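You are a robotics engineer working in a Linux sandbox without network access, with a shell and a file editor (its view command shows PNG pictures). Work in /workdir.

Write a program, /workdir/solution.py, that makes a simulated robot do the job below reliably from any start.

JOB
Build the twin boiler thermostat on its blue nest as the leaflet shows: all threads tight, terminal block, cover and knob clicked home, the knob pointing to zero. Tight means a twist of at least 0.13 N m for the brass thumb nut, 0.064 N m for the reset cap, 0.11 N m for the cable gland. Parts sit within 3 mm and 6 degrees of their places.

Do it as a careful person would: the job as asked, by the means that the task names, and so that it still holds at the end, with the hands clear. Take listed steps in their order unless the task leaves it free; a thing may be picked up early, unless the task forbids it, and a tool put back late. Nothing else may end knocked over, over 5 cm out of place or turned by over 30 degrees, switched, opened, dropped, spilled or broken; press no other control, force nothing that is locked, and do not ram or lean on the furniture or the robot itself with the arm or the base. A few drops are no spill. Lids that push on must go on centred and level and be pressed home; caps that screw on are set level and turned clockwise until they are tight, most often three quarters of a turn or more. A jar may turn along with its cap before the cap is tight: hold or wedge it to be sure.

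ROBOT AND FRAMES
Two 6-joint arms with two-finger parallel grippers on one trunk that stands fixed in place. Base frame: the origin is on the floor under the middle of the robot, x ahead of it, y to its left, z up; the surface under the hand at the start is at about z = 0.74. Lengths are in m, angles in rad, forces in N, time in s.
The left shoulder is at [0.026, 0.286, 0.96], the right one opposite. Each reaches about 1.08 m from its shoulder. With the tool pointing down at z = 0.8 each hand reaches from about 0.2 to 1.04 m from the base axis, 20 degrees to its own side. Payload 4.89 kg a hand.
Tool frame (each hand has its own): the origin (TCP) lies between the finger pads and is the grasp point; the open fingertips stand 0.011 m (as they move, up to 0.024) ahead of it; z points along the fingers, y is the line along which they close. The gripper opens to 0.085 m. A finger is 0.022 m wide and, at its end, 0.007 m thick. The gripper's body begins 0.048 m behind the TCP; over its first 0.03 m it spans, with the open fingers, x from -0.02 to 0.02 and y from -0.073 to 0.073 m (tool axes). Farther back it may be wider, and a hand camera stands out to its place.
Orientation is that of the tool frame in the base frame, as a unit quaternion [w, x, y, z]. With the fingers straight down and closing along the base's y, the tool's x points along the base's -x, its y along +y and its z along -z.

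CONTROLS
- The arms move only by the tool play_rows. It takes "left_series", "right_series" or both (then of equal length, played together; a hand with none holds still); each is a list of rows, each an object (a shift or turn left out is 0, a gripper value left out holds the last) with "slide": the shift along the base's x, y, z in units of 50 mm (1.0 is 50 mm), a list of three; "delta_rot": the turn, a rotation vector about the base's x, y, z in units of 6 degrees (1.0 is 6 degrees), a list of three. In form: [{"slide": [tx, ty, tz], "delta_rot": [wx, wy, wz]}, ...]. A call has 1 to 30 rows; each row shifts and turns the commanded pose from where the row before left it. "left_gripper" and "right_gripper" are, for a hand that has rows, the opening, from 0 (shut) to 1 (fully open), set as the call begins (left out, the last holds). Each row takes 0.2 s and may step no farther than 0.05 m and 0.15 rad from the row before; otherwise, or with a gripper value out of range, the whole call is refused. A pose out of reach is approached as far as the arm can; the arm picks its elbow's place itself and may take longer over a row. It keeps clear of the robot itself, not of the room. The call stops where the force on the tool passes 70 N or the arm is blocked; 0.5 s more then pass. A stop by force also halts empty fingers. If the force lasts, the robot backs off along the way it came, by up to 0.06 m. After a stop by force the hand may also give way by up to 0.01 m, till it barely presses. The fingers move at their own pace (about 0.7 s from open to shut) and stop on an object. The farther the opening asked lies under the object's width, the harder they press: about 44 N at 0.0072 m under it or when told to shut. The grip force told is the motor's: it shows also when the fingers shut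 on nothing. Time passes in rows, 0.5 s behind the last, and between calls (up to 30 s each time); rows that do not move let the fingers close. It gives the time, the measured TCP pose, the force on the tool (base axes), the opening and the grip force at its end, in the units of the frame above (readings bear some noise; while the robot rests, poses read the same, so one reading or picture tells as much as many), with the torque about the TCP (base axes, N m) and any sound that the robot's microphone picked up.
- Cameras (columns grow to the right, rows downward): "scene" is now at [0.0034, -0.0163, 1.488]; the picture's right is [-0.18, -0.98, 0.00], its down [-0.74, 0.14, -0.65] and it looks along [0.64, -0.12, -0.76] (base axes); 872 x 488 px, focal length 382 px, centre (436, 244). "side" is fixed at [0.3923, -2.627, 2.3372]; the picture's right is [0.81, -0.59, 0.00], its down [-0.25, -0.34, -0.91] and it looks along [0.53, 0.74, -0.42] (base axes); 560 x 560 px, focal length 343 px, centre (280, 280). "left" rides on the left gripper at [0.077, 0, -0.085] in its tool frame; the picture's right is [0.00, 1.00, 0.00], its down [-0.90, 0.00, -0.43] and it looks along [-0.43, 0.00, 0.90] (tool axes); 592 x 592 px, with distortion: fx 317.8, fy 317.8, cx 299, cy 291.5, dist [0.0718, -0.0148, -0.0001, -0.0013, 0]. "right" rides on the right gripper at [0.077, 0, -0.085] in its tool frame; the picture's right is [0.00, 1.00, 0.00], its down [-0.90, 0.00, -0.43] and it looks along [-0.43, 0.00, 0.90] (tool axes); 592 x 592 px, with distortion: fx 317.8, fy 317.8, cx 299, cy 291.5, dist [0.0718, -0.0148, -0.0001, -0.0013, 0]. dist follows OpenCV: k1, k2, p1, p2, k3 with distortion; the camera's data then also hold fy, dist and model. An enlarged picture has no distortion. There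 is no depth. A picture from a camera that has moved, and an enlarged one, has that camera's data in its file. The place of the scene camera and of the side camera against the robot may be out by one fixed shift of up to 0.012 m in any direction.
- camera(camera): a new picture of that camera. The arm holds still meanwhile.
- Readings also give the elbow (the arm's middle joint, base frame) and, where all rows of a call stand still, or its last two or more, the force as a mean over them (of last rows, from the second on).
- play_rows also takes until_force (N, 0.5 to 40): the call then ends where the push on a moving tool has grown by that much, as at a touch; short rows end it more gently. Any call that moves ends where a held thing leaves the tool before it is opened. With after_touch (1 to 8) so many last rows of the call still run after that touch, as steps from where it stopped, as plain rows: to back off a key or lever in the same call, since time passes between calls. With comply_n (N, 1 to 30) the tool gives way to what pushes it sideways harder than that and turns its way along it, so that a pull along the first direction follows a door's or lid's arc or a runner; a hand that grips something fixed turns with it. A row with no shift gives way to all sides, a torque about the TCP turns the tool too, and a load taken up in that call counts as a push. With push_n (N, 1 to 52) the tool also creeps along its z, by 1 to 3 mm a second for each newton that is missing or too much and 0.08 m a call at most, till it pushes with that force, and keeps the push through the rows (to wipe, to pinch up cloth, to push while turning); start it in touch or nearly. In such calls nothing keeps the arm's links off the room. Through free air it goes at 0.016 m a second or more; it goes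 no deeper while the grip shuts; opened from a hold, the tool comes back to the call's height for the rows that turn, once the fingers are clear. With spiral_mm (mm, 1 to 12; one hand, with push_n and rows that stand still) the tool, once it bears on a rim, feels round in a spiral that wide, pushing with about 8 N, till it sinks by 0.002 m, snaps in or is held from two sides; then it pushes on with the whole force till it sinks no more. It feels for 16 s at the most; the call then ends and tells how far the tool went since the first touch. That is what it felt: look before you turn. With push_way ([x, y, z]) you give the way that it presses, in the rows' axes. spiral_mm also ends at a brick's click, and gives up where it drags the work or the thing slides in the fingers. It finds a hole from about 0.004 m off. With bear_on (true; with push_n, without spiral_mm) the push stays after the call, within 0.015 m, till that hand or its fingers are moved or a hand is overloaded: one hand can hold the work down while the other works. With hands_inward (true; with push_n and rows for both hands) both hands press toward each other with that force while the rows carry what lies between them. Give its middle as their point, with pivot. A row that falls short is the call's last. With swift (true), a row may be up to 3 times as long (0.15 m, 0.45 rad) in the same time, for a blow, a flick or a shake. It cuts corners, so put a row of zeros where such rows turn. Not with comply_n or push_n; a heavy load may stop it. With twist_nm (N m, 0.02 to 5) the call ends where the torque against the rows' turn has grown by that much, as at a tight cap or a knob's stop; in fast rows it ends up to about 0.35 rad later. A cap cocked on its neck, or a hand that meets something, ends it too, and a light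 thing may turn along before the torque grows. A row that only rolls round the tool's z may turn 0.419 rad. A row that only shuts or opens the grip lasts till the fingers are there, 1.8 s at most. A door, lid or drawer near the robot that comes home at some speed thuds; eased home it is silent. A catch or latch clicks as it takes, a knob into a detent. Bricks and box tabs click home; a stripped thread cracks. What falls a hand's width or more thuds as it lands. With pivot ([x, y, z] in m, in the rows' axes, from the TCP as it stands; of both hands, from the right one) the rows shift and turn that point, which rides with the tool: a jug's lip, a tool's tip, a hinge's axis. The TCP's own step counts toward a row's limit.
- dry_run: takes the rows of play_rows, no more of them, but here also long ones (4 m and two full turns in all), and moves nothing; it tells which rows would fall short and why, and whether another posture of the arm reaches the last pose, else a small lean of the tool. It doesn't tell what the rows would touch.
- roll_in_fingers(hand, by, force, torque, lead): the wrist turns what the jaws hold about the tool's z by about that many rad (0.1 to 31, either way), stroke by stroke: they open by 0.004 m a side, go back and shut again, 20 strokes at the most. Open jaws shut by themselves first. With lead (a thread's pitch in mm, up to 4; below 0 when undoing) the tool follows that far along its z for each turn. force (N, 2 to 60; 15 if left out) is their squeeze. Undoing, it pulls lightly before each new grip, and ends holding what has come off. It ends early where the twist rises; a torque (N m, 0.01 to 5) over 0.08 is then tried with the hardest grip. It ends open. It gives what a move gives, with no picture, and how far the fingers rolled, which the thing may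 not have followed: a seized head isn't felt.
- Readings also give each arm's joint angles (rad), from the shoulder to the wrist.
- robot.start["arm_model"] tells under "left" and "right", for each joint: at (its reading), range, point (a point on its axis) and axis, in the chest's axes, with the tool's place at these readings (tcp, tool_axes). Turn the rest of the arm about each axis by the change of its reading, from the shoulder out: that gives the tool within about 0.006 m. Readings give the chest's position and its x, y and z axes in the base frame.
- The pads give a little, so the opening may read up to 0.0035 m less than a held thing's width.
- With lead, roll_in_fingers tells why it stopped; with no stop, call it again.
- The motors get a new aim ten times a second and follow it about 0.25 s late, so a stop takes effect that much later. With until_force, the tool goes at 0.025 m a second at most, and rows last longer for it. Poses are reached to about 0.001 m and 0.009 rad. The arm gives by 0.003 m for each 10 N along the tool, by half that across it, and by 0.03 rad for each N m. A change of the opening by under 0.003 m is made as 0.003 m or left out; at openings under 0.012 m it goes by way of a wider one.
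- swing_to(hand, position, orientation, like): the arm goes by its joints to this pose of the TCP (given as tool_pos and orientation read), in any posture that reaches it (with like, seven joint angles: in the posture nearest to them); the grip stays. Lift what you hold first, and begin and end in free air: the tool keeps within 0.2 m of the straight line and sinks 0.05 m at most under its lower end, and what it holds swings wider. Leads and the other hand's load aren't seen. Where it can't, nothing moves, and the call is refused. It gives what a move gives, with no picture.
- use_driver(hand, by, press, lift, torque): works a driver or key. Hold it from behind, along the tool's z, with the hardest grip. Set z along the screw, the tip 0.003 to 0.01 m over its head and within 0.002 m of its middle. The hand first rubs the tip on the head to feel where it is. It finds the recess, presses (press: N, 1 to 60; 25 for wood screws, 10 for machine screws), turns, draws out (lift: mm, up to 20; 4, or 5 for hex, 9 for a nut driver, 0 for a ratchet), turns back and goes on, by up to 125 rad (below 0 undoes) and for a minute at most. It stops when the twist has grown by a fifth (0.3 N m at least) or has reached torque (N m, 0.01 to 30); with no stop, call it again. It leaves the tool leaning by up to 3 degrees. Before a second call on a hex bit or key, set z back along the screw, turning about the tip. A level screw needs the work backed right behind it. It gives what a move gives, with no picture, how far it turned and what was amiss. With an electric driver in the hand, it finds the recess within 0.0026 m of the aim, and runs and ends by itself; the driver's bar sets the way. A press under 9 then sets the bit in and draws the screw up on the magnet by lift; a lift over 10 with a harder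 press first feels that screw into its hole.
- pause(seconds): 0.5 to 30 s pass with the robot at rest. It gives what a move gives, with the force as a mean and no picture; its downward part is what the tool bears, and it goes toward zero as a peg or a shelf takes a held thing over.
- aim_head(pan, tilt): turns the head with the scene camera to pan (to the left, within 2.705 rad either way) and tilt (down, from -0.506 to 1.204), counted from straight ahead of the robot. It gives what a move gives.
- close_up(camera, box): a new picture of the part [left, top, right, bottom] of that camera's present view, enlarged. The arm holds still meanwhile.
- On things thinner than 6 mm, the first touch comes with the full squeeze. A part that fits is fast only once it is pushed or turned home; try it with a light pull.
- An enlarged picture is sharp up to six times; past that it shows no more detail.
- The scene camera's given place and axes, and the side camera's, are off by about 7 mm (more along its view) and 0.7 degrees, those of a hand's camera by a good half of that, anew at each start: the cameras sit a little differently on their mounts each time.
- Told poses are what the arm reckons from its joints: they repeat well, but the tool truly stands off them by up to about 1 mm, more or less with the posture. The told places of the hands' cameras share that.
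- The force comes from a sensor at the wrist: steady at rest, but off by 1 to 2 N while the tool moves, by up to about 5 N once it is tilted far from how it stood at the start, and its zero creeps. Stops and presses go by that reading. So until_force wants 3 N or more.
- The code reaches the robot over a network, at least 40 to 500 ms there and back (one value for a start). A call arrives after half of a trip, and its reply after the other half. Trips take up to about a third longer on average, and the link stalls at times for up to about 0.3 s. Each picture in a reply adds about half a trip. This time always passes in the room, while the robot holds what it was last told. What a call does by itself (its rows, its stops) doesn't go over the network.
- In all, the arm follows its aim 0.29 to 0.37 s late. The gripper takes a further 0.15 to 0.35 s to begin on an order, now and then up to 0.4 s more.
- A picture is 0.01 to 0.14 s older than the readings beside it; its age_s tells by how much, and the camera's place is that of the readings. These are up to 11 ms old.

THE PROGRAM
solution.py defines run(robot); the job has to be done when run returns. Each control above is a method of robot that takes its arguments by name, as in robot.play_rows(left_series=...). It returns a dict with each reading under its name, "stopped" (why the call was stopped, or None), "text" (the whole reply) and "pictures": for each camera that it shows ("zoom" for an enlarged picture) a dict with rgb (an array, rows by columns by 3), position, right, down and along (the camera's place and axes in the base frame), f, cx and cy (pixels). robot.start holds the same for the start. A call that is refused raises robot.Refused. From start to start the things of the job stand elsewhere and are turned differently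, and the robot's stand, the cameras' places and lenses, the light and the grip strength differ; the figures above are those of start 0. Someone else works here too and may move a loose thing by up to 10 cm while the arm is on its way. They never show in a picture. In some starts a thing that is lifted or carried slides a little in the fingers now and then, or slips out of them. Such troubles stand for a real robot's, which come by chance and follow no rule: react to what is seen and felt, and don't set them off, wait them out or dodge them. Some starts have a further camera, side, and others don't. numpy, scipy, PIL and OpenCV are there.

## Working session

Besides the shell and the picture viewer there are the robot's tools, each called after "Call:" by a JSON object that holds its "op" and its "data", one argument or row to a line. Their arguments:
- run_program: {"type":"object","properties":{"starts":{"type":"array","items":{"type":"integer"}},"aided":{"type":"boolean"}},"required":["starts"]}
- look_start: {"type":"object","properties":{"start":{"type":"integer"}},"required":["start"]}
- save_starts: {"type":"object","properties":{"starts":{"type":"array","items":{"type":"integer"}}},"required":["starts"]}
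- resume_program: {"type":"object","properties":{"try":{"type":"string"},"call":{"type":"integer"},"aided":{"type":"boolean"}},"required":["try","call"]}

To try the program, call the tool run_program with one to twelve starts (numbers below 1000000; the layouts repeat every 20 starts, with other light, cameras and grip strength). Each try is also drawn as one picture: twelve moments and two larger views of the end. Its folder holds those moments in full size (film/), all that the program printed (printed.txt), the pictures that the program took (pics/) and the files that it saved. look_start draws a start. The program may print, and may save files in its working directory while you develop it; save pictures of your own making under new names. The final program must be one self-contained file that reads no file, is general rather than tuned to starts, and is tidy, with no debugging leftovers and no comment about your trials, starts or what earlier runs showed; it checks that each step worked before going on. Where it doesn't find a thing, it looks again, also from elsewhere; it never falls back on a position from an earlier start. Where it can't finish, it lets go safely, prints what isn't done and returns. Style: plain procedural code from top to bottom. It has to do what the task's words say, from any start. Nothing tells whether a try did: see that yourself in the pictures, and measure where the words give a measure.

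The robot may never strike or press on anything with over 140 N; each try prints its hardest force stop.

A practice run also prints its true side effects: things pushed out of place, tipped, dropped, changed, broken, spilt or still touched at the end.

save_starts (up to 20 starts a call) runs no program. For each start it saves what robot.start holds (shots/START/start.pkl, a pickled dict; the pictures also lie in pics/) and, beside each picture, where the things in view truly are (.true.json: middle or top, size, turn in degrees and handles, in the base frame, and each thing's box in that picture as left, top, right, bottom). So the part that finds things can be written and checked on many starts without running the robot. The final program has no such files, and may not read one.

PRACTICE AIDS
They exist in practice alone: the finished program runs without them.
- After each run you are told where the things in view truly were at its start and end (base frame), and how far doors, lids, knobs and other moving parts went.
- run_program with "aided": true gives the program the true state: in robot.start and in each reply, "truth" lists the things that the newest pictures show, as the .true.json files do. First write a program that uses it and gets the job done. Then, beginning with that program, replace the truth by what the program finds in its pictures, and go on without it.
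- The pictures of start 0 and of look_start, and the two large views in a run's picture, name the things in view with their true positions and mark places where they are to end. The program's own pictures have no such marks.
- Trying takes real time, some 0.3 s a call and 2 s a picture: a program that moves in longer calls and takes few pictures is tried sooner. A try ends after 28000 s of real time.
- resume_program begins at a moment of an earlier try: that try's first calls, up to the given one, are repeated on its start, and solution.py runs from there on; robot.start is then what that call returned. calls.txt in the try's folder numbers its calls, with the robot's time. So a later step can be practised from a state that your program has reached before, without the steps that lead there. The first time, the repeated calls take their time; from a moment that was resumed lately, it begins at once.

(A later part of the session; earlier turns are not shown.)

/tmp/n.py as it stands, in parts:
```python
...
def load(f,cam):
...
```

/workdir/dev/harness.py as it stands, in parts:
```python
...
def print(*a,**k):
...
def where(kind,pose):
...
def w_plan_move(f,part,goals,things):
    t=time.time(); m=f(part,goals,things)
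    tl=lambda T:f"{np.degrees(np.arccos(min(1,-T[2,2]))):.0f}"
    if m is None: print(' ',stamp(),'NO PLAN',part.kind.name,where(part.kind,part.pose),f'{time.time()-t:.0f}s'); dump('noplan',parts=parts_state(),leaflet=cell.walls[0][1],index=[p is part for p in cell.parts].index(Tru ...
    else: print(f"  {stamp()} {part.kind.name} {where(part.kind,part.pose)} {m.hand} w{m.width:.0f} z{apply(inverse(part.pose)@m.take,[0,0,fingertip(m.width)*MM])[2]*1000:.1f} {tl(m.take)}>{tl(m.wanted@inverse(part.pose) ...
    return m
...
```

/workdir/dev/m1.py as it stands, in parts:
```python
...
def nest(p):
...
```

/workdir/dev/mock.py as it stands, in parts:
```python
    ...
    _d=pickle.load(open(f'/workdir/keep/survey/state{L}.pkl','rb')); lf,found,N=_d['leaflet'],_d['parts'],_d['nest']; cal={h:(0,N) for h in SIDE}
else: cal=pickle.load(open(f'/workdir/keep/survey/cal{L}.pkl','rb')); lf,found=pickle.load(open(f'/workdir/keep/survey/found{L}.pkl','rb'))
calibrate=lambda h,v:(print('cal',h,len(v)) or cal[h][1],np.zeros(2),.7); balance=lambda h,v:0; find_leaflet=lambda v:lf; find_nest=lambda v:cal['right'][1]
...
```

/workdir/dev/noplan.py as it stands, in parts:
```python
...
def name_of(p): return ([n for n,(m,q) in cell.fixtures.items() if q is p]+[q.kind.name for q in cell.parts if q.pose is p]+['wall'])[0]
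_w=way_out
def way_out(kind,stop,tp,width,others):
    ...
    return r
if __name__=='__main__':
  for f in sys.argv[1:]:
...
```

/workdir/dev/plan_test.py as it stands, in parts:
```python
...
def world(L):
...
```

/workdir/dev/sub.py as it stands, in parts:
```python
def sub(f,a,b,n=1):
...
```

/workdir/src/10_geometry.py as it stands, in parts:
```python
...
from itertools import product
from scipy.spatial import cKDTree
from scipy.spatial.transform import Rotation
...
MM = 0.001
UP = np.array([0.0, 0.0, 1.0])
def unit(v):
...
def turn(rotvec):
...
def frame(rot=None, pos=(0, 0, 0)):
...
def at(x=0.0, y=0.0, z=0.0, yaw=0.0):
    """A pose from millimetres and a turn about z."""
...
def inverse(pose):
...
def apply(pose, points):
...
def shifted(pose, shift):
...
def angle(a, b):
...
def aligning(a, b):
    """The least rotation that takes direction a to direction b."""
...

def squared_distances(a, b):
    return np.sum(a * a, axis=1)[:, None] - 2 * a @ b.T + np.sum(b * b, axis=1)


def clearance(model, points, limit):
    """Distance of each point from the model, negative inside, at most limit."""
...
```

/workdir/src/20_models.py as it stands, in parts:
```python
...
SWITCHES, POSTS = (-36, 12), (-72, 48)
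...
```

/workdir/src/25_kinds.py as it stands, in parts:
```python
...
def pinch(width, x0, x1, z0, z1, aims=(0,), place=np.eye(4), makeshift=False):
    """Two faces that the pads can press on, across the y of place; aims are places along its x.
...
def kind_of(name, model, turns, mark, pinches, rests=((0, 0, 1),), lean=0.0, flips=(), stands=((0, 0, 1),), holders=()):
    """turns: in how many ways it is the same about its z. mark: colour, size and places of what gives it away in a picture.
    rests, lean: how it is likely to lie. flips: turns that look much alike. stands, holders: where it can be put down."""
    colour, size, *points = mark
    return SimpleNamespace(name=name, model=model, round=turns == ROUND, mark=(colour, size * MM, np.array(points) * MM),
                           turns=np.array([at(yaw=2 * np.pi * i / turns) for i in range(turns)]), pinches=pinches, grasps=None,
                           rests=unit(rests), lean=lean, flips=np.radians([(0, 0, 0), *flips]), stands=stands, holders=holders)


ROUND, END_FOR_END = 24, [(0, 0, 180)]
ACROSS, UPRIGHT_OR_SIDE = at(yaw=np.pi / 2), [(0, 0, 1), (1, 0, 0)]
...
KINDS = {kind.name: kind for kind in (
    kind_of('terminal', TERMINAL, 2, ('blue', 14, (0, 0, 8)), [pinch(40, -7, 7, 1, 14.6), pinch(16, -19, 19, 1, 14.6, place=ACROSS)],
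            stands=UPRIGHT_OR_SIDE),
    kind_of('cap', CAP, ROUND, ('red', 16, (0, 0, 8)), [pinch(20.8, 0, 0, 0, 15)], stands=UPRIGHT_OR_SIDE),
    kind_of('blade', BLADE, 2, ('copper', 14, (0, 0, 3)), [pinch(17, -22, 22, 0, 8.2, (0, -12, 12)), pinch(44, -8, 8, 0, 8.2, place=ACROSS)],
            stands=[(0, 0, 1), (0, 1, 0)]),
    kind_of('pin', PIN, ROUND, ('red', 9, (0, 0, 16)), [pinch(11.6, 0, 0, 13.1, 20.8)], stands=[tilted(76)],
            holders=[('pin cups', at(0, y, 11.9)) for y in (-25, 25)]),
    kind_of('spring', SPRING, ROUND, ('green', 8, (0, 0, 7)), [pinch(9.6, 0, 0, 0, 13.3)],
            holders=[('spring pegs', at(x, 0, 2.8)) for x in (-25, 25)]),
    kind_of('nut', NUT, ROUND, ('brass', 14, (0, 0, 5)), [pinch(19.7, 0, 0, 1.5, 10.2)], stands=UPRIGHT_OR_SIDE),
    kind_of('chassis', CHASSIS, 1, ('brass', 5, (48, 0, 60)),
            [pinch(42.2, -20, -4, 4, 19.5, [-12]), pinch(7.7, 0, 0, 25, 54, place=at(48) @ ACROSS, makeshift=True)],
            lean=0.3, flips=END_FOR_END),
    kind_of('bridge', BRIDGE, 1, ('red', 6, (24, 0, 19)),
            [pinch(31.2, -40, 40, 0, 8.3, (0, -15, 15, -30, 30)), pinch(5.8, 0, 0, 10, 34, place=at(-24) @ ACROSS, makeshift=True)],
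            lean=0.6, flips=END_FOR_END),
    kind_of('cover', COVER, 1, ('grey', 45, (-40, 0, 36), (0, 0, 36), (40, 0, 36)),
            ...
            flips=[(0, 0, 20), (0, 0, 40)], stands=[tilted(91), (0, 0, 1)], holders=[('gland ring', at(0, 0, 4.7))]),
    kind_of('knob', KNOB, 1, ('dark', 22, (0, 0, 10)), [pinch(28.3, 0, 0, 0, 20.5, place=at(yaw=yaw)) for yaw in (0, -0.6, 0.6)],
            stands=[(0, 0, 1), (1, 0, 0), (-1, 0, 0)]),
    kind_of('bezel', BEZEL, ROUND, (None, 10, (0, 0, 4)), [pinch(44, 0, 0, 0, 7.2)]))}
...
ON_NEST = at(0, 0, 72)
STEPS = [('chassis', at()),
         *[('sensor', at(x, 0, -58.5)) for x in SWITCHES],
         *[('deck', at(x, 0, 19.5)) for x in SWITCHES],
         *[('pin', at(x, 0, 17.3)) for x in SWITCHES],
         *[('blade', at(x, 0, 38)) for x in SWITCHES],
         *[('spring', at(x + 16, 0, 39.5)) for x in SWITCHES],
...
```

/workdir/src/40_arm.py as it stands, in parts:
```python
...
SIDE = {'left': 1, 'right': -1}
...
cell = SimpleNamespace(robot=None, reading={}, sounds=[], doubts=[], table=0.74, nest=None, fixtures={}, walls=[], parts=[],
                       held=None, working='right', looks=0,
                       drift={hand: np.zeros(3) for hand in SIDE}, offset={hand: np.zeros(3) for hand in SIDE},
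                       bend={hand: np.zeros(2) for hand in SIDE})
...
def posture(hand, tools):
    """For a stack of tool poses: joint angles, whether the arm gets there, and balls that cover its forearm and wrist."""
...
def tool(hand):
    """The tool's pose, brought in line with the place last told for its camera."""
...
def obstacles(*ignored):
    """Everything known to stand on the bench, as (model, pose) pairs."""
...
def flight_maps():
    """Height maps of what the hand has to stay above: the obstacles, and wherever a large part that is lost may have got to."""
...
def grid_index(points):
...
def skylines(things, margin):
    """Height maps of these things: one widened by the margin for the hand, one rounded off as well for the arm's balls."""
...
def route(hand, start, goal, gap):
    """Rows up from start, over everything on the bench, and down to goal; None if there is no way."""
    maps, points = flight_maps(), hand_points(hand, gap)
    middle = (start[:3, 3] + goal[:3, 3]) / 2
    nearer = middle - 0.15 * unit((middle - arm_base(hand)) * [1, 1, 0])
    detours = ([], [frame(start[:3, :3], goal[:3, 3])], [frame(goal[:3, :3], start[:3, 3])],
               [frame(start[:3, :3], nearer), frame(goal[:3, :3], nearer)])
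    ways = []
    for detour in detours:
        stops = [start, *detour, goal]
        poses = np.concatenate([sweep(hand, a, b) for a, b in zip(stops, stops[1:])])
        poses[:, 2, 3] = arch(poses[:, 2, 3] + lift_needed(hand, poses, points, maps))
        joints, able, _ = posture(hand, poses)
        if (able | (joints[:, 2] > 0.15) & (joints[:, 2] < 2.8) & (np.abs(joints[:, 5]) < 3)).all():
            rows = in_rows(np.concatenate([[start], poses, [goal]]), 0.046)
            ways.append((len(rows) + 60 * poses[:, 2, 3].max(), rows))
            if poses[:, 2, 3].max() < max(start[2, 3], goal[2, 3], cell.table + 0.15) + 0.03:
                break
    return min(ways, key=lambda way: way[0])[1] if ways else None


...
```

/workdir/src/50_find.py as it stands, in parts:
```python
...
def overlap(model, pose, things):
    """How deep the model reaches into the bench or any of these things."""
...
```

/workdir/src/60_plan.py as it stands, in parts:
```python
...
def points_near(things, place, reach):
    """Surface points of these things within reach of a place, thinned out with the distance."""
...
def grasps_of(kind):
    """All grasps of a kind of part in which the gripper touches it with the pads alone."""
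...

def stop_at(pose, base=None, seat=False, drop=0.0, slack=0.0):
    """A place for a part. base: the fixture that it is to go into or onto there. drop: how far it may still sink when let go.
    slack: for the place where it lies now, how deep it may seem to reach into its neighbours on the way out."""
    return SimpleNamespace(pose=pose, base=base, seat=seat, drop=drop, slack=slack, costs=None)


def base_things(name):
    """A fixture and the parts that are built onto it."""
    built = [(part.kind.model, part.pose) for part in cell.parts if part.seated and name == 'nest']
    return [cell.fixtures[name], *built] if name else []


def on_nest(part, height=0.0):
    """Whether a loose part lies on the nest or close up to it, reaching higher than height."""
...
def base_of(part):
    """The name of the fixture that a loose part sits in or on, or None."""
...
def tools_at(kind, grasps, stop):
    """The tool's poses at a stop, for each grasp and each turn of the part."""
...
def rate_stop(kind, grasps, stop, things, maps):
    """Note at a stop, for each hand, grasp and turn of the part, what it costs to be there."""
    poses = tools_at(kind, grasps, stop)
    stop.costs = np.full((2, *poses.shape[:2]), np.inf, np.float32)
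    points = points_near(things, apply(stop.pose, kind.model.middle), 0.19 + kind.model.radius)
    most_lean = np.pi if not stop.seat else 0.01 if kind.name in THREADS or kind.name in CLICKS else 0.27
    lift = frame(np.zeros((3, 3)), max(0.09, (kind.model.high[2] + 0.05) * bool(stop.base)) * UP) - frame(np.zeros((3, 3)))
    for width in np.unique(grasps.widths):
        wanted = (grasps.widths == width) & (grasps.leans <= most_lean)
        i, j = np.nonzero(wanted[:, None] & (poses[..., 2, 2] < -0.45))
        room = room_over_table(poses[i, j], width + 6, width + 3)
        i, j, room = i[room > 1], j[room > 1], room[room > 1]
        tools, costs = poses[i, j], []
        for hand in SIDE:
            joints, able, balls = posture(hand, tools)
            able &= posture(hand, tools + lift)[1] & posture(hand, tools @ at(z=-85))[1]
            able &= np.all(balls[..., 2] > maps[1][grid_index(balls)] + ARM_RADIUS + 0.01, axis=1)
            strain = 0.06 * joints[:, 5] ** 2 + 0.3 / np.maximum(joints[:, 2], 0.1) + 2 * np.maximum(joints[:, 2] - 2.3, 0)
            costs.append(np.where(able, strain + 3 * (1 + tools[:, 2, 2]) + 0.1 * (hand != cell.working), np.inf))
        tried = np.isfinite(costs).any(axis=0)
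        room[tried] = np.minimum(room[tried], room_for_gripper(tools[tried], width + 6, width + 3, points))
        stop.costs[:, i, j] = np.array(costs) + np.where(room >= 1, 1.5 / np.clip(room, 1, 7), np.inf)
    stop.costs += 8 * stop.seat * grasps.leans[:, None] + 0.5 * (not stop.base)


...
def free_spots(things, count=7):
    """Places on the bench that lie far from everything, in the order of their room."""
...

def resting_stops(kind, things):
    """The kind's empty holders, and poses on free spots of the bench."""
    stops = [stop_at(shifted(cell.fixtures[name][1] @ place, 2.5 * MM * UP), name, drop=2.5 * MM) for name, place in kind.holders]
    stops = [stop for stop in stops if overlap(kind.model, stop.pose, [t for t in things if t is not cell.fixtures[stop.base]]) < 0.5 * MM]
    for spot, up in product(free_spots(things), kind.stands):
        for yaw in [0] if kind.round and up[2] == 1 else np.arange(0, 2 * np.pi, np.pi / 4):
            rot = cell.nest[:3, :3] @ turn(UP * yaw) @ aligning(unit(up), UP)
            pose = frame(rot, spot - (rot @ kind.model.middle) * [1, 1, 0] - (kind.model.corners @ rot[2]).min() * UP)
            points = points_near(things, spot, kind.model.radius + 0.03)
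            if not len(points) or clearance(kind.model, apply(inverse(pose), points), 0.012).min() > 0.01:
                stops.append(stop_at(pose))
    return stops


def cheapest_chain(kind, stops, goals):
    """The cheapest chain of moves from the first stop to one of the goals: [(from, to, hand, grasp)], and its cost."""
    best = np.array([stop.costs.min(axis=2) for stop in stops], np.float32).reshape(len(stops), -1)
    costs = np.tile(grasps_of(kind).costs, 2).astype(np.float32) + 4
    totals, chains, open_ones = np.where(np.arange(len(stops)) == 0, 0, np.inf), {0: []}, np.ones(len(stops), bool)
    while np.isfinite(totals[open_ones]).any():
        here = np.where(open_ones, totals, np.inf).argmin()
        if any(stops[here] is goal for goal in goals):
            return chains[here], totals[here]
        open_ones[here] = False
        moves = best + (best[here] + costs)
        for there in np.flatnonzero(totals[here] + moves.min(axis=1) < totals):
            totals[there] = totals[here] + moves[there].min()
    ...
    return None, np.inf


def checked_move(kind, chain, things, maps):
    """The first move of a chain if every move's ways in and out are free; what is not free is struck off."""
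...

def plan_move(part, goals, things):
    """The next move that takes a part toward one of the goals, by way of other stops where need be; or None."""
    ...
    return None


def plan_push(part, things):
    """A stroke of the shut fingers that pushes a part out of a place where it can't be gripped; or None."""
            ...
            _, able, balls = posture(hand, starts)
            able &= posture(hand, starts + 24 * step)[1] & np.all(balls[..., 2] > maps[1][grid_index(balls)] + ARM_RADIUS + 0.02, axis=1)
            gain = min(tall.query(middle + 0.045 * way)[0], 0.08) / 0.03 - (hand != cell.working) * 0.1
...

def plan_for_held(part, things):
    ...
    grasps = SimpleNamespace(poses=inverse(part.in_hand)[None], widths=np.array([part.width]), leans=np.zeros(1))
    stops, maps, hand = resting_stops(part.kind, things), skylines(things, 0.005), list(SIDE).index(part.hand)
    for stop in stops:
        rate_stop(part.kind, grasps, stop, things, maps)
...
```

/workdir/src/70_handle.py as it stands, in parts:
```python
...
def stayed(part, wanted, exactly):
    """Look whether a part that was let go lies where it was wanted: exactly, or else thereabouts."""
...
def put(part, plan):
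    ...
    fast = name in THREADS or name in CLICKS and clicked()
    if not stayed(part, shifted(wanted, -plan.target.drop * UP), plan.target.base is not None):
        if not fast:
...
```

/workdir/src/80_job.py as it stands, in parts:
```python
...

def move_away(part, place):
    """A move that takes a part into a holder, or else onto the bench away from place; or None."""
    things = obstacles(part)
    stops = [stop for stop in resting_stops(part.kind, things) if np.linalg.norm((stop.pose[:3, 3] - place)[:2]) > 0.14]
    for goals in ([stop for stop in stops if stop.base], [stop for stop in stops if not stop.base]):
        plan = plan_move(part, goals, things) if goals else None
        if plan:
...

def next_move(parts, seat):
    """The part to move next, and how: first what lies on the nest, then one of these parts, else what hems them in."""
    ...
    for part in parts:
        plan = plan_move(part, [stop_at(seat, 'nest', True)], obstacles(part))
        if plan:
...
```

```bash
cd /workdir && export OMP_NUM_THREADS=1 OPENBLAS_NUM_THREADS=1 && cat > /tmp/e1.py <<'E'
exec(open('/workdir/dev/sub.py').read())
G='src/10_geometry.py'
sub(G,'from scipy.spatial import cKDTree','from scipy.spatial import ConvexHull, cKDTree')
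sub(G,'def squared_distances','''def resting_sides(model):
    """The directions, in a model's frame, that can point up when it lies on a flat top."""
    planes, middle = ConvexHull(model.corners).equations, model.skin.mean(axis=0)
    feet = middle - (planes[:, :3] @ middle + planes[:, 3])[:, None] * planes[:, :3]
    return -planes[(feet @ planes[:, :3].T + planes[:, 3]).max(axis=1) < 0.02 * MM, :3]


def squared_distances''')
K='src/25_kinds.py'
sub(K,'''rests=unit(rests), lean=lean, flips=np.radians([(0, 0, 0), *flips]), stands=stands, holders=holders)''',
'''rests=unit(rests), lean=lean, flips=np.radians([(0, 0, 0), *flips]), stands=unit(stands), holders=holders,
                           sides=resting_sides(model))''')
sub(K,'''            stands=UPRIGHT_OR_SIDE),
    kind_of('cap',''','''            stands=UPRIGHT_OR_SIDE),
    kind_of('cap',''')
sub(K,'''[pinch(42.2, -20, -4, 4, 19.5, [-12]), pinch(7.7, 0, 0, 25, 54, place=at(48) @ ACROSS, makeshift=True)],
            lean=0.3, flips=END_FOR_END),''','''[pinch(42.2, -20, -4, 4, 19.5, [-12]), pinch(58, -80, 80, 0, 4, (0, -45, 45), makeshift=True),
             *[pinch(7.7, 0, 0, 25, 54, place=at(x) @ ACROSS, makeshift=True) for x in POSTS],
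             *[pinch(22.2, 0, 0, 4, 19.5, place=at(-12, y) @ ACROSS, makeshift=True) for y in (-18, 18)]],
            lean=0.3, flips=END_FOR_END),''')
sub(K,'''pinch(5.8, 0, 0, 10, 34, place=at(-24) @ ACROSS, makeshift=True)],
            lean=0.6, flips=END_FOR_END),''','''pinch(5.8, 0, 0, 10, 34, place=at(-24) @ ACROSS, makeshift=True),
             pinch(53.7, 0, 0, 10, 27, place=ACROSS, makeshift=True)], lean=0.6, flips=END_FOR_END),''')
sub(K,"stands=[(0, 0, 1), (0, 1, 0)]),\n    kind_of('sensor'","stands=[(0, 0, 1), (0, 1, 0), (0, -1, 0)]),\n    kind_of('sensor'")
sub(K,'''[pinch(28.3, 0, 0, 0, 20.5, place=at(yaw=yaw)) for yaw in (0, -0.6, 0.6)],
''','''
            [*[pinch(28.3, 0, 0, 0, 20.5, place=at(yaw=yaw)) for yaw in (0, -0.6, 0.6)],
             *[pinch(29, 0, 0, 0, 20.5, place=at(yaw=yaw), makeshift=True) for yaw in (-1.2, 1.2)]],
''')
sub(K,"(0, 0, 10)), \n","(0, 0, 10)),\n")
sub(K,"[pinch(9.6, 0, 0, 0, 13.3)],\n            holders","[pinch(9.6, 0, 0, 0, 13.3)],\n            holders")
P='src/60_plan.py'
between(P,'def stop_at','def base_things','''def stop_at(pose, base=None, seat=False, drop=0.0, slack=0.0, fall=np.eye(4)):
    """A place for a part. base: the fixture that it is to go into or onto there. drop, fall: how far it may sink, and how it
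    tips over, when let go. slack: for the place where it lies now, how deep it may seem to reach into its neighbours."""
    return SimpleNamespace(pose=pose, base=base, seat=seat, drop=drop, slack=slack, fall=fall, costs=None)


''')
sub(P,'''        tried = np.isfinite(costs).any(axis=0)
''','''        sight = tools[:, None, :3] @ np.linspace([0.008, 0, 0.005, 1], [0.055, 0, -0.065, 1], 8)[:, :, None]
        blind = np.any(sight[..., 2, 0] < maps[0][grid_index(sight[..., 0])], axis=1) & (stop.slack > 0)
        tried = np.isfinite(costs).any(axis=0)
''')
sub(P,"np.array(costs) + np.where(room >= 1,","np.array(costs) + 3 * blind + np.where(room >= 1,")
sub(P,"+ 0.5 * (not stop.base)\n","+ (0.5 + 4 * angle(stop.fall[:3, 2], UP) + stop.drop / MM) * (not stop.base)\n")
between(P,'def resting_stops','def cheapest_chain','''def on_bench(model, rot, spot):
    """The pose of a model that is turned by rot and touches the bench with its middle over spot."""
    return frame(rot, spot - (rot @ model.middle) * [1, 1, 0] - (model.corners @ rot[2]).min() * UP)


def bench_stops(kind, things, spots, side, up=None, drop=0.0):
    """Stops at these spots at which a part lies with this side up, or from which it tips onto that side if up is given."""
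    stops, up = [], side if up is None else up
    for spot in spots:
        points = points_near(things, spot, kind.model.radius + 0.03)
        for yaw in [0] if kind.round and abs(up[2]) == 1 else np.arange(0, 2 * np.pi, np.pi / 4):
            rot = cell.nest[:3, :3] @ turn(UP * yaw) @ aligning(side, UP)
            rest, pose = on_bench(kind.model, rot, spot), on_bench(kind.model, rot @ aligning(up, side), spot)
            pivot = kind.model.corners[(kind.model.corners @ up).argmin()]
            pose = shifted(pose, (apply(rest, pivot) - apply(pose, pivot)) * [1, 1, 0])
            if not len(points) or clearance(kind.model, apply(inverse(rest), points), 0.012).min() > 0.01:
                stops.append(stop_at(shifted(pose, drop * UP), drop=drop, fall=rest @ inverse(pose)))
    return stops


def holder_stops(kind, things):
    """Stops at the kind's empty holders."""
    stops = [stop_at(shifted(cell.fixtures[name][1] @ place, 2.5 * MM * UP), name, drop=2.5 * MM) for name, place in kind.holders]
    return [stop for stop in stops if overlap(kind.model, stop.pose, [t for t in things if t is not cell.fixtures[stop.base]]) < 0.5 * MM]


def upward(kind, direction):
    """A direction in a part's frame, turned about a round part's z to lie toward its x."""
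    return np.array([np.hypot(*direction[:2]), 0, direction[2]]) if kind.round else direction


def sides_for(kind, pose):
    """The sides that a part can be put down on: its stands, and the side that it lies nearest to."""
    nearest = upward(kind, kind.sides[(kind.sides @ pose[2, :3]).argmax()])
    return [*kind.stands, *[nearest] * int((kind.stands @ nearest).max() < 0.97)]


def resting_stops(kind, pose, things, spots):
    """Stops at the kind's empty holders and at these spots of the bench."""
    return holder_stops(kind, things) + [stop for side in sides_for(kind, pose) for stop in bench_stops(kind, things, spots, side)]


def tipping_stops(kind, pose, things, spots, side):
    """Stops from which a part, leaning toward how it lies now, tips onto this side when let go."""
    axis = np.cross(side, upward(kind, pose[2, :3]) + [1e-3, 0, 0] * kind.round)
    ups = np.array([turn(unit(axis) * tilt) @ side for tilt in np.arange(0, np.pi / 2, 0.02)])
    heights = ((kind.model.skin.mean(axis=0) - kind.model.corners) @ ups.T).max(axis=0)
    brink = np.argmax(np.append(np.diff(heights[3:]), -1) < 0) + 3
    return [stop for share, drop in ((0, 0), (0.4, 0), (0.75, 0), (0.75, 3 * MM))
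            for stop in bench_stops(kind, things, spots[:3], side, ups[int(share * brink)], drop)]


''')
between(P,'def plan_move','def plan_push','''def plan_move(part, choices, things):
    """The next move that takes a part toward one of its goals, by way of other stops where need be; or None.
    choices gives lists of goals, the best first."""
    kind, grasps, maps, flight = part.kind, grasps_of(part.kind), skylines(things, 0.005), flight_maps()
    source, between = stop_at(part.pose, base_of(part), slack=1.2 * MM * (1 + part.stuck)), []
    rate_stop(kind, grasps, source, things, maps)
    for hand, pose in part.shunned:
        alike = np.abs(np.einsum('gtij,ij->gtj', tools_at(kind, grasps, source)[..., :3, :3], pose[:3, :3])).min(axis=2) > 0.93
        source.costs += 4 * alike * np.where(np.array(list(SIDE)) == hand, 1, 0.5)[:, None, None]
    for goals in choices if np.isfinite(source.costs).any() else ():
        for direct in (True, False) if goals else ():
            between = between or ([] if direct else resting_stops(kind, part.pose, things, free_spots(things)))
            stops = [source, *goals, *between]
            for stop in stops:
                if stop.costs is None:
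                    rate_stop(kind, grasps, stop, things, maps)
            for _ in range(60):
                chain, cost = cheapest_chain(kind, stops, goals)
                if chain is None or direct and cost > 16:
                    break
                move = checked_move(kind, chain, things, flight)
                if move:
                    return move
    return None


def ways_to_seat(part, seat, things):
    """Goals for a part: its seat; failing that, to be tipped onto a side that is nearer to upright or to lie free."""
    yield [stop_at(seat, 'nest', True)]
    for side in sorted(sides_for(part.kind, part.pose), key=lambda up: -up[2]):
        turned = angle(side, upward(part.kind, part.pose[2, :3]))
        if turned > 0.15 or on_nest(part):
            yield tipping_stops(part.kind, part.pose, things, free_spots(things), side)


def ways_aside(part, place, things):
    """Goals for a part that is in the way: a holder; failing that, the bench away from place."""
    spots = [spot for spot in free_spots(things) if np.linalg.norm((spot - place)[:2]) > 0.14]
    yield [stop for stop in holder_stops(part.kind, things) if np.linalg.norm((stop.pose[:3, 3] - place)[:2]) > 0.14]
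    for side in sides_for(part.kind, part.pose):
        yield bench_stops(part.kind, things, spots, side)
        yield tipping_stops(part.kind, part.pose, things, spots, side)


''')
sub(P,'''    stops, maps, hand = resting_stops(part.kind, things), skylines(things, 0.005), list(SIDE).index(part.hand)
''','''    stops = resting_stops(part.kind, tool(part.hand) @ part.in_hand, things, free_spots(things))
    maps, hand = skylines(things, 0.005), list(SIDE).index(part.hand)
''')
sub(P,"able &= posture(hand, starts + 24 * step)[1] & np.all(","able &= posture(hand, starts + 24 * step)[1] & posture(hand, (starts + 24 * step) @ at(z=-100))[1]\n            able &= np.all(")
J='src/80_job.py'
between(J,'def move_away','def next_move','''def move_away(part, place):
    things = obstacles(part)
    return plan_move(part, ways_aside(part, place, things), things)


''')
sub(J,"plan = plan_move(part, [stop_at(seat, 'nest', True)], obstacles(part))","plan = plan_move(part, ways_to_seat(part, seat, obstacles(part)), obstacles(part))")
sub('src/70_handle.py',"stayed(part, shifted(wanted, -plan.target.drop * UP),","stayed(part, plan.target.fall @ shifted(wanted, -plan.target.drop * UP),")
sub('src/40_arm.py','''(joints[:, 2] > 0.15) & (joints[:, 2] < 2.8)''','''(joints[:, 2] > 0.03) & (joints[:, 2] < 2.8)''')
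sub('src/40_arm.py','''            ways.append((len(rows) + 60 * poses[:, 2, 3].max(), rows))
            if poses[:, 2, 3].max() <''','''            stretched = joints[:, 2].min() < 0.15
            ways.append((len(rows) + 60 * poses[:, 2, 3].max() + 100 * stretched, rows))
            if not stretched and poses[:, 2, 3].max() <''')
E
python3 /tmp/e1.py && sed -i 's/\[1e-3, 0, 0\] \* kind.round/np.array([1e-3, 0, 0])/' src/60_plan.py && cat > dev/fallen.py <<'E'
"""fallen.py N seed kinds...: can the planner recover a part from each stable pose on the bench? prints the moves it takes"""
exec(open('/workdir/dev/noplan.py').read().split("_w=way_out")[0])
def stable_ups(k):
    ups=[]
    for u in sorted((upward(k,u) for u in k.sides),key=lambda u:-np.abs(u).max()):
        if len(k.turns)==2 and u[0]+u[1]<-.01: u=u*[-1,-1,1]
        if k.name=='terminal' and abs(u).max()<.9 or k.name in('pin','sensor','gland') and u[2]>.99: continue
        if all(angle(u,v)>(.7 if k.name=='knob' else .2) for v in ups): ups.append(unit(u))
    return ups
def scene(name,L):
    world(L); i=[n for n,_ in STEPS].index(name); i+=STEPS[i+1:i+2] and STEPS[i+1][0]==name or 0
    for n,s in STEPS[:i]:
        p=[p for p in cell.parts if p.kind.name==n and not p.seated][0]; p.pose=cell.nest@ON_NEST@s; p.seated=True
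    return [p for p in cell.parts if p.kind.name==name and not p.seated][0],cell.nest@ON_NEST@STEPS[i][1]
def drop(part,up,rng,gap=.012):
    m=part.kind.model
    while True:
        rot=turn(UP*rng.uniform(0,7))@aligning(up,UP); spot=apply(cell.nest,[rng.uniform(-.35,.35),rng.uniform(-.15,.2),0])
        pose=frame(rot,spot-(rot@m.middle)*[1,1,0]-(m.corners@rot[2]).min()*UP); pts=points_near(obstacles(part),spot,m.radius+.03)
        if not len(pts) or clearance(m,apply(inverse(pose),pts),.03).min()>gap:
            if overlap(m,pose,obstacles(part))<.0005: part.pose=pose; return
LAYOUTS=[L for L in range(20) if os.path.exists(f'/workdir/keep/survey/found{L}.pkl') and len(pickle.load(open(f'/workdir/keep/survey/found{L}.pkl','rb'))[1])==20]
def solve_out(part,seat):
    out=''
    for _ in range(6):
        p,m=next_move([part],seat)
        if m is None:
            s=stop_at(part.pose); th=obstacles(part); rate_stop(part.kind,grasps_of(part.kind),s,th,skylines(th,.005))
            return out+('-' if np.isfinite(s.costs).any() else 'X')+('P' if plan_push(part,th) else '')
        tip=np.degrees(angle(m.target.fall[:3,2],UP))
        out+='o' if p is not part else 'S' if m.target.seat else 'h' if m.target.base else f't{tip:.0f}'+'d'*(m.target.drop>0) if tip>1 else 'b'
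        if m.target.seat: return out
        p.pose=m.target.fall@shifted(m.wanted,-m.target.drop*UP)
    return out+'?'
if __name__=='__main__':
  for name in sys.argv[3:]:
    for up in stable_ups(KINDS[name]):
        if up[2]>.99: continue
        rng=np.random.default_rng(int(sys.argv[2])); out=[]; t=time.time()
        for _ in range(int(sys.argv[1])):
            part,seat=scene(name,rng.choice(LAYOUTS)); drop(part,up,rng); out.append(solve_out(part,seat))
        print(name,up.round(2),' '.join(out),f'{time.time()-t:.0f}s',flush=True)
E
(timeout 560 python3 dev/fallen.py 4 1 spring pin nut cap bezel sensor gland terminal > /tmp/f1.txt 2>&1 &) ; timeout 560 python3 dev/fallen.py 3 1 knob blade chassis bridge > /tmp/f2.txt 2>&1; cat /tmp/f1.txt /tmp/f2.txt
```

```text
spring [1. 0. 0.] bhS obhS bhS XP 21s
spring [ 0.  0. -1.] -P o-P -P -P 33s
pin [1. 0. 0.] bhS obhS bhS XP 17s
pin [ 0.  0. -1.] o-P o-P o-P -P 37s
pin [0.96 0.   0.28] bhS ohS hS XP 14s
nut [1. 0. 0.] t28S t53S t28S XP 10s
nut [ 0.  0. -1.] t21t28S t21t28S t21t28S t21t28S 37s
nut [0.86 0.   0.51] bS bS bS bS 10s
cap [1. 0. 0.] bbS bS bS bbS 10s
cap [ 0.  0. -1.] bbS bbS bbS bbS 16s
bezel [ 1.  0. -0.] bbS bbS bbS bbS 20s
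bezel [ 0.  0. -1.] - - - - 13s
sensor [ 0.  0. -1.] bhS obhS bhS bhS 34s
sensor [0.98 0.   0.22] bhS ohS obhS ohS 27s
gland [ 1.  0. -0.] bhS hS hS bhS 13s
gland [ 0.  0. -1.] bhS bhS bhS bhS 19s
gland [0.68 0.   0.73] hS hS hS hS 18s
terminal [ 1. -0. -0.] bbS bbS bS XP 23s
terminal [ 0.  1. -0.] bbS bbS bbS bS 40s
terminal [ 0. -0. -1.] bbbS bbS bbS obbbS 56s
knob [-1. -0. -0.] bbS bbS bbS 24s
knob [ 0.03  0.   -1.  ] bbbS bbS bbS 37s
knob [ 0.13 -0.99  0.  ] bS bbS bbS 25s
knob [ 0.13  0.99 -0.  ] bbS bS bbS 26s
knob [0.99 0.13 0.  ] bbS bbS bS 20s
knob [-0.61  0.79  0.  ] bbS bS bbS 27s
knob [-0.61 -0.79  0.  ] bS bbS bbS 28s
knob [ 0.79 -0.61 -0.  ] bbS bS bbS 33s
blade [-0.  1. -0.] bbS bbS bbS 30s
blade [ 1. -0. -0.] bS bbS bS 33s
blade [-0. -0. -1.] bbS bbbS bbS 47s
chassis [-0.  0. -1.] bt64S ot64S ot64S 50s
chassis [ 0.98 -0.   -0.22] t34S ot34S ot34S 50s
chassis [-0.   -0.95 -0.31] bS obS obS 22s
chassis [ 0.    0.91 -0.41] bbS obS bS 19s
chassis [-0.85  0.   -0.53] t64S ot34S oot64S 43s
bridge [-0.  1.  0.] bS bS bS 14s
bridge [-0. -1. -0.] XP bS bS 15s
```

```bash
cd /workdir && grep -n -i 'spring' runs/015_start47/printed.txt | cut -c1-170 | head -60; ls runs/015_start47/ov | grep -i -e spring -e search | tail -32 | tr '\n' ' '; cat dev/ov.py
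```

```text
3:      search spring 5s e0.46 c0.88 [226. 138.   6.] up[ 0.01 -0.01  1.  ]
42:  [378 t664 r915] spring [-105.   82.    7.] up[-0. -0.  1.] left w10 z8.8 0>0 way1.0 to SEAT 1s
43:      insert spring True h[0.5] off[ 0.47 -0.5 ] calls1
44:  [399 t694 r950] spring [226. 138.   6.] up[ 0.01 -0.01  1.  ] right w10 z8.8 1>0 way1.0 to SEAT 1s
46:    [410 t714 r964] PUT FAILED spring held
47:    [410 t714 r964] SET ASIDE spring gap0.0
48:    [413 t719 r967] LOOK FOR spring [140.  78. 116.] up[0. 0. 1.] tumbled
49:      search spring 1s None
50:      search spring anyhow 1s e0.47 c0.83 [195. 118.   4.] up[ 1.   -0.02 -0.03]
51:      search spring 0s None
52:      search spring anyhow 1s e0.46 c0.72 [195. 118.   3.] up[1.   0.02 0.06]
53:      search spring 3s None
54:      search spring anyhow 7s e0.39 c0.80 [195. 117.   4.] up[ 0.96  0.29 -0.04]
56:  [476 t842 r1077] NO PLAN spring [195. 118.   4.] up[ 1.   -0.02 -0.03] 0s
58:  [495 t884 r1111] NO PLAN spring [195. 118.   4.] up[ 1.   -0.02 -0.03] 0s
60:  [514 t922 r1148] NO PLAN spring [195. 118.   4.] up[ 1.   -0.02 -0.03] 0s
61:    [514 t922 r1148] LOOK FOR spring [195. 118.   4.] up[ 1.   -0.02 -0.03] tumbled
62:      search spring 1s None
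63:      search spring anyhow 1s e0.54 c0.78 [195. 118.   4.] up[ 1.   -0.06  0.03]
65:  [522 t937 r1162] NO PLAN spring [195. 118.   4.] up[ 1.   -0.   -0.01] 0s
66:  [522 t937 r1165] PUSH spring [195. 118.   4.] up[ 1.   -0.   -0.01] ('right', array([ 0.,  0., -1.]), array([ 0., 48.,  0.]))
67:    [526 t956 r1175] LOOK FOR spring [195. 166.   4.] up[ 1.   -0.   -0.01] tumbled
68:      search spring 1s None
69:      search spring anyhow 1s e0.53 c0.79 [182. 157.   4.] up[1.   0.03 0.01]
71:  [534 t973 r1189] NO PLAN spring [182. 157.   4.] up[1.   0.03 0.01] 0s
72:  [534 t973 r1192] PUSH spring [182. 157.   4.] up[1.   0.03 0.01] ('right', array([ 0.,  0., -1.]), array([ 0., 48.,  0.]))
73:    [538 t990 r1202] LOOK FOR spring [182. 205.   4.] up[1.   0.03 0.01] tumbled
74:      search spring 2s None
75:      search spring anyhow 6s e0.40 c0.88 [172. 199.   5.] up[ 1.   -0.05  0.06]
77:  [587 t1070 r1277] NO PLAN spring [172. 199.   5.] up[ 1.   -0.05  0.06] 0s
78:  [587 t1070 r1279] PUSH spring [172. 199.   5.] up[ 1.   -0.05  0.06] ('right', array([ 0.,  0., -1.]), array([-18., -44.,   0.]))
79:    [591 t1096 r1293] LOOK FOR spring [154. 154.   5.] up[ 1.   -0.05  0.06] tumbled
80:      search spring 2s None
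81:      search spring anyhow 5s e0.41 c0.83 [165. 156.   4.] up[ 1.   -0.01  0.03]
83:  [640 t1173 r1363] NO PLAN spring [165. 156.   4.] up[ 1.   -0.01  0.03] 0s
84:  [640 t1173 r1364] PUSH spring [165. 156.   4.] up[ 1.   -0.01  0.03] ('right', array([ 0.,  0., -1.]), array([-48.,   0.,   0.]))
85:    [644 t1195 r1377] LOOK FOR spring [117. 156.   4.] up[ 1.   -0.01  0.03] tumbled
86:      search spring 2s None
87:      search spring anyhow 5s e0.40 c0.86 [121. 157.   5.] up[0.96 0.27 0.07]
89:  [693 t1275 r1460] NO PLAN spring [121. 157.   5.] up[0.96 0.27 0.07] 2s
90:  [693 t1275 r1463] PUSH spring [121. 157.   5.] up[0.96 0.27 0.07] ('right', array([ 0.,  0., -1.]), array([-48.,   0.,   0.]))
91:    [697 t1301 r1484] LOOK FOR spring [ 73. 157.   5.] up[0.96 0.27 0.07] tumbled
92:      search spring 3s None
93:      search spring anyhow 6s e0.40 c0.82 [ 83. 159.   5.] up[ 0.94 -0.32  0.13]
95:  [746 t1380 r1604] spring [ 83. 159.   5.] up[ 0.94 -0.32  0.13] right w10 z5.4 53>30 way1.0 to spring pegs 3s
96:  [767 t1422 r1655] spring [191. -29.  10.] up[0.02 0.01 1.  ] right w10 z8.8 1>0 way1.0 to SEAT 1s
97:      insert spring True h[0.16] off[-0.19 -0.11] calls1
0380_0338_spring.jpg 0383_0339_spring.jpg 0383_0340_spring.jpg 0386_0341_spring.jpg 0399_0354_spring.jpg 0402_0355_spring.jpg 0405_0356_spring.jpg 0405_0357_spring.jpg 0408_0358_spring.jpg 0421_0359_search.jpg 0427_0360_search.jpg 0476_0361_search.jpg 0522_0398_search.jpg 0534_0399_search.jpg 0587_0400_search.jpg 0640_0401_search.jpg 0693_0402_search.jpg 0746_0403_search.jpg 0748_0404_spring.jpg 0748_0405_spring.jpg 0751_0406_spring.jpg 0751_0407_spring.jpg 0754_0408_spring.jpg 0767_0421_spring.jpg 0769_0422_spring.jpg 0769_0423_spring.jpg 0772_0424_spring.jpg 0772_0425_spring.jpg 0775_0426_spring.jpg 0788_0439_spring.jpg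 0852_0479_search.jpg 0852_0480_search.jpg import sys,glob,cv2,os
sys.path.insert(0,'/workdir/dev')
from sheet import sheet
d=glob.glob(f'/workdir/runs/{sys.argv[1]}*')[0] if not os.path.isdir('/workdir/runs/'+sys.argv[1]) else '/workdir/runs/'+sys.argv[1]
a,b=int(sys.argv[2]),int(sys.argv[3]); pat=sys.argv[4] if len(sys.argv)>4 else ''
F=[f for f in sorted(glob.glob(d+'/ov/*.jpg')) if a<=int(os.path.basename(f)[:4])<=b and pat in os.path.basename(f)]
F=list({os.path.basename(f)[:4]:f for f in F}.values())
n=len(F); sheet([cv2.imread(f) for f in F],'/workdir/view/s.jpg',4 if n<=12 else 5 if n<=20 else 6 if n<=30 else 8,420 if n<=12 else 360 if n<=20 else 300 if n<=30 else 240)
```

```bash
cd /workdir && python3 dev/ov.py 015_start47 740 772
```

```text
(no output)
```

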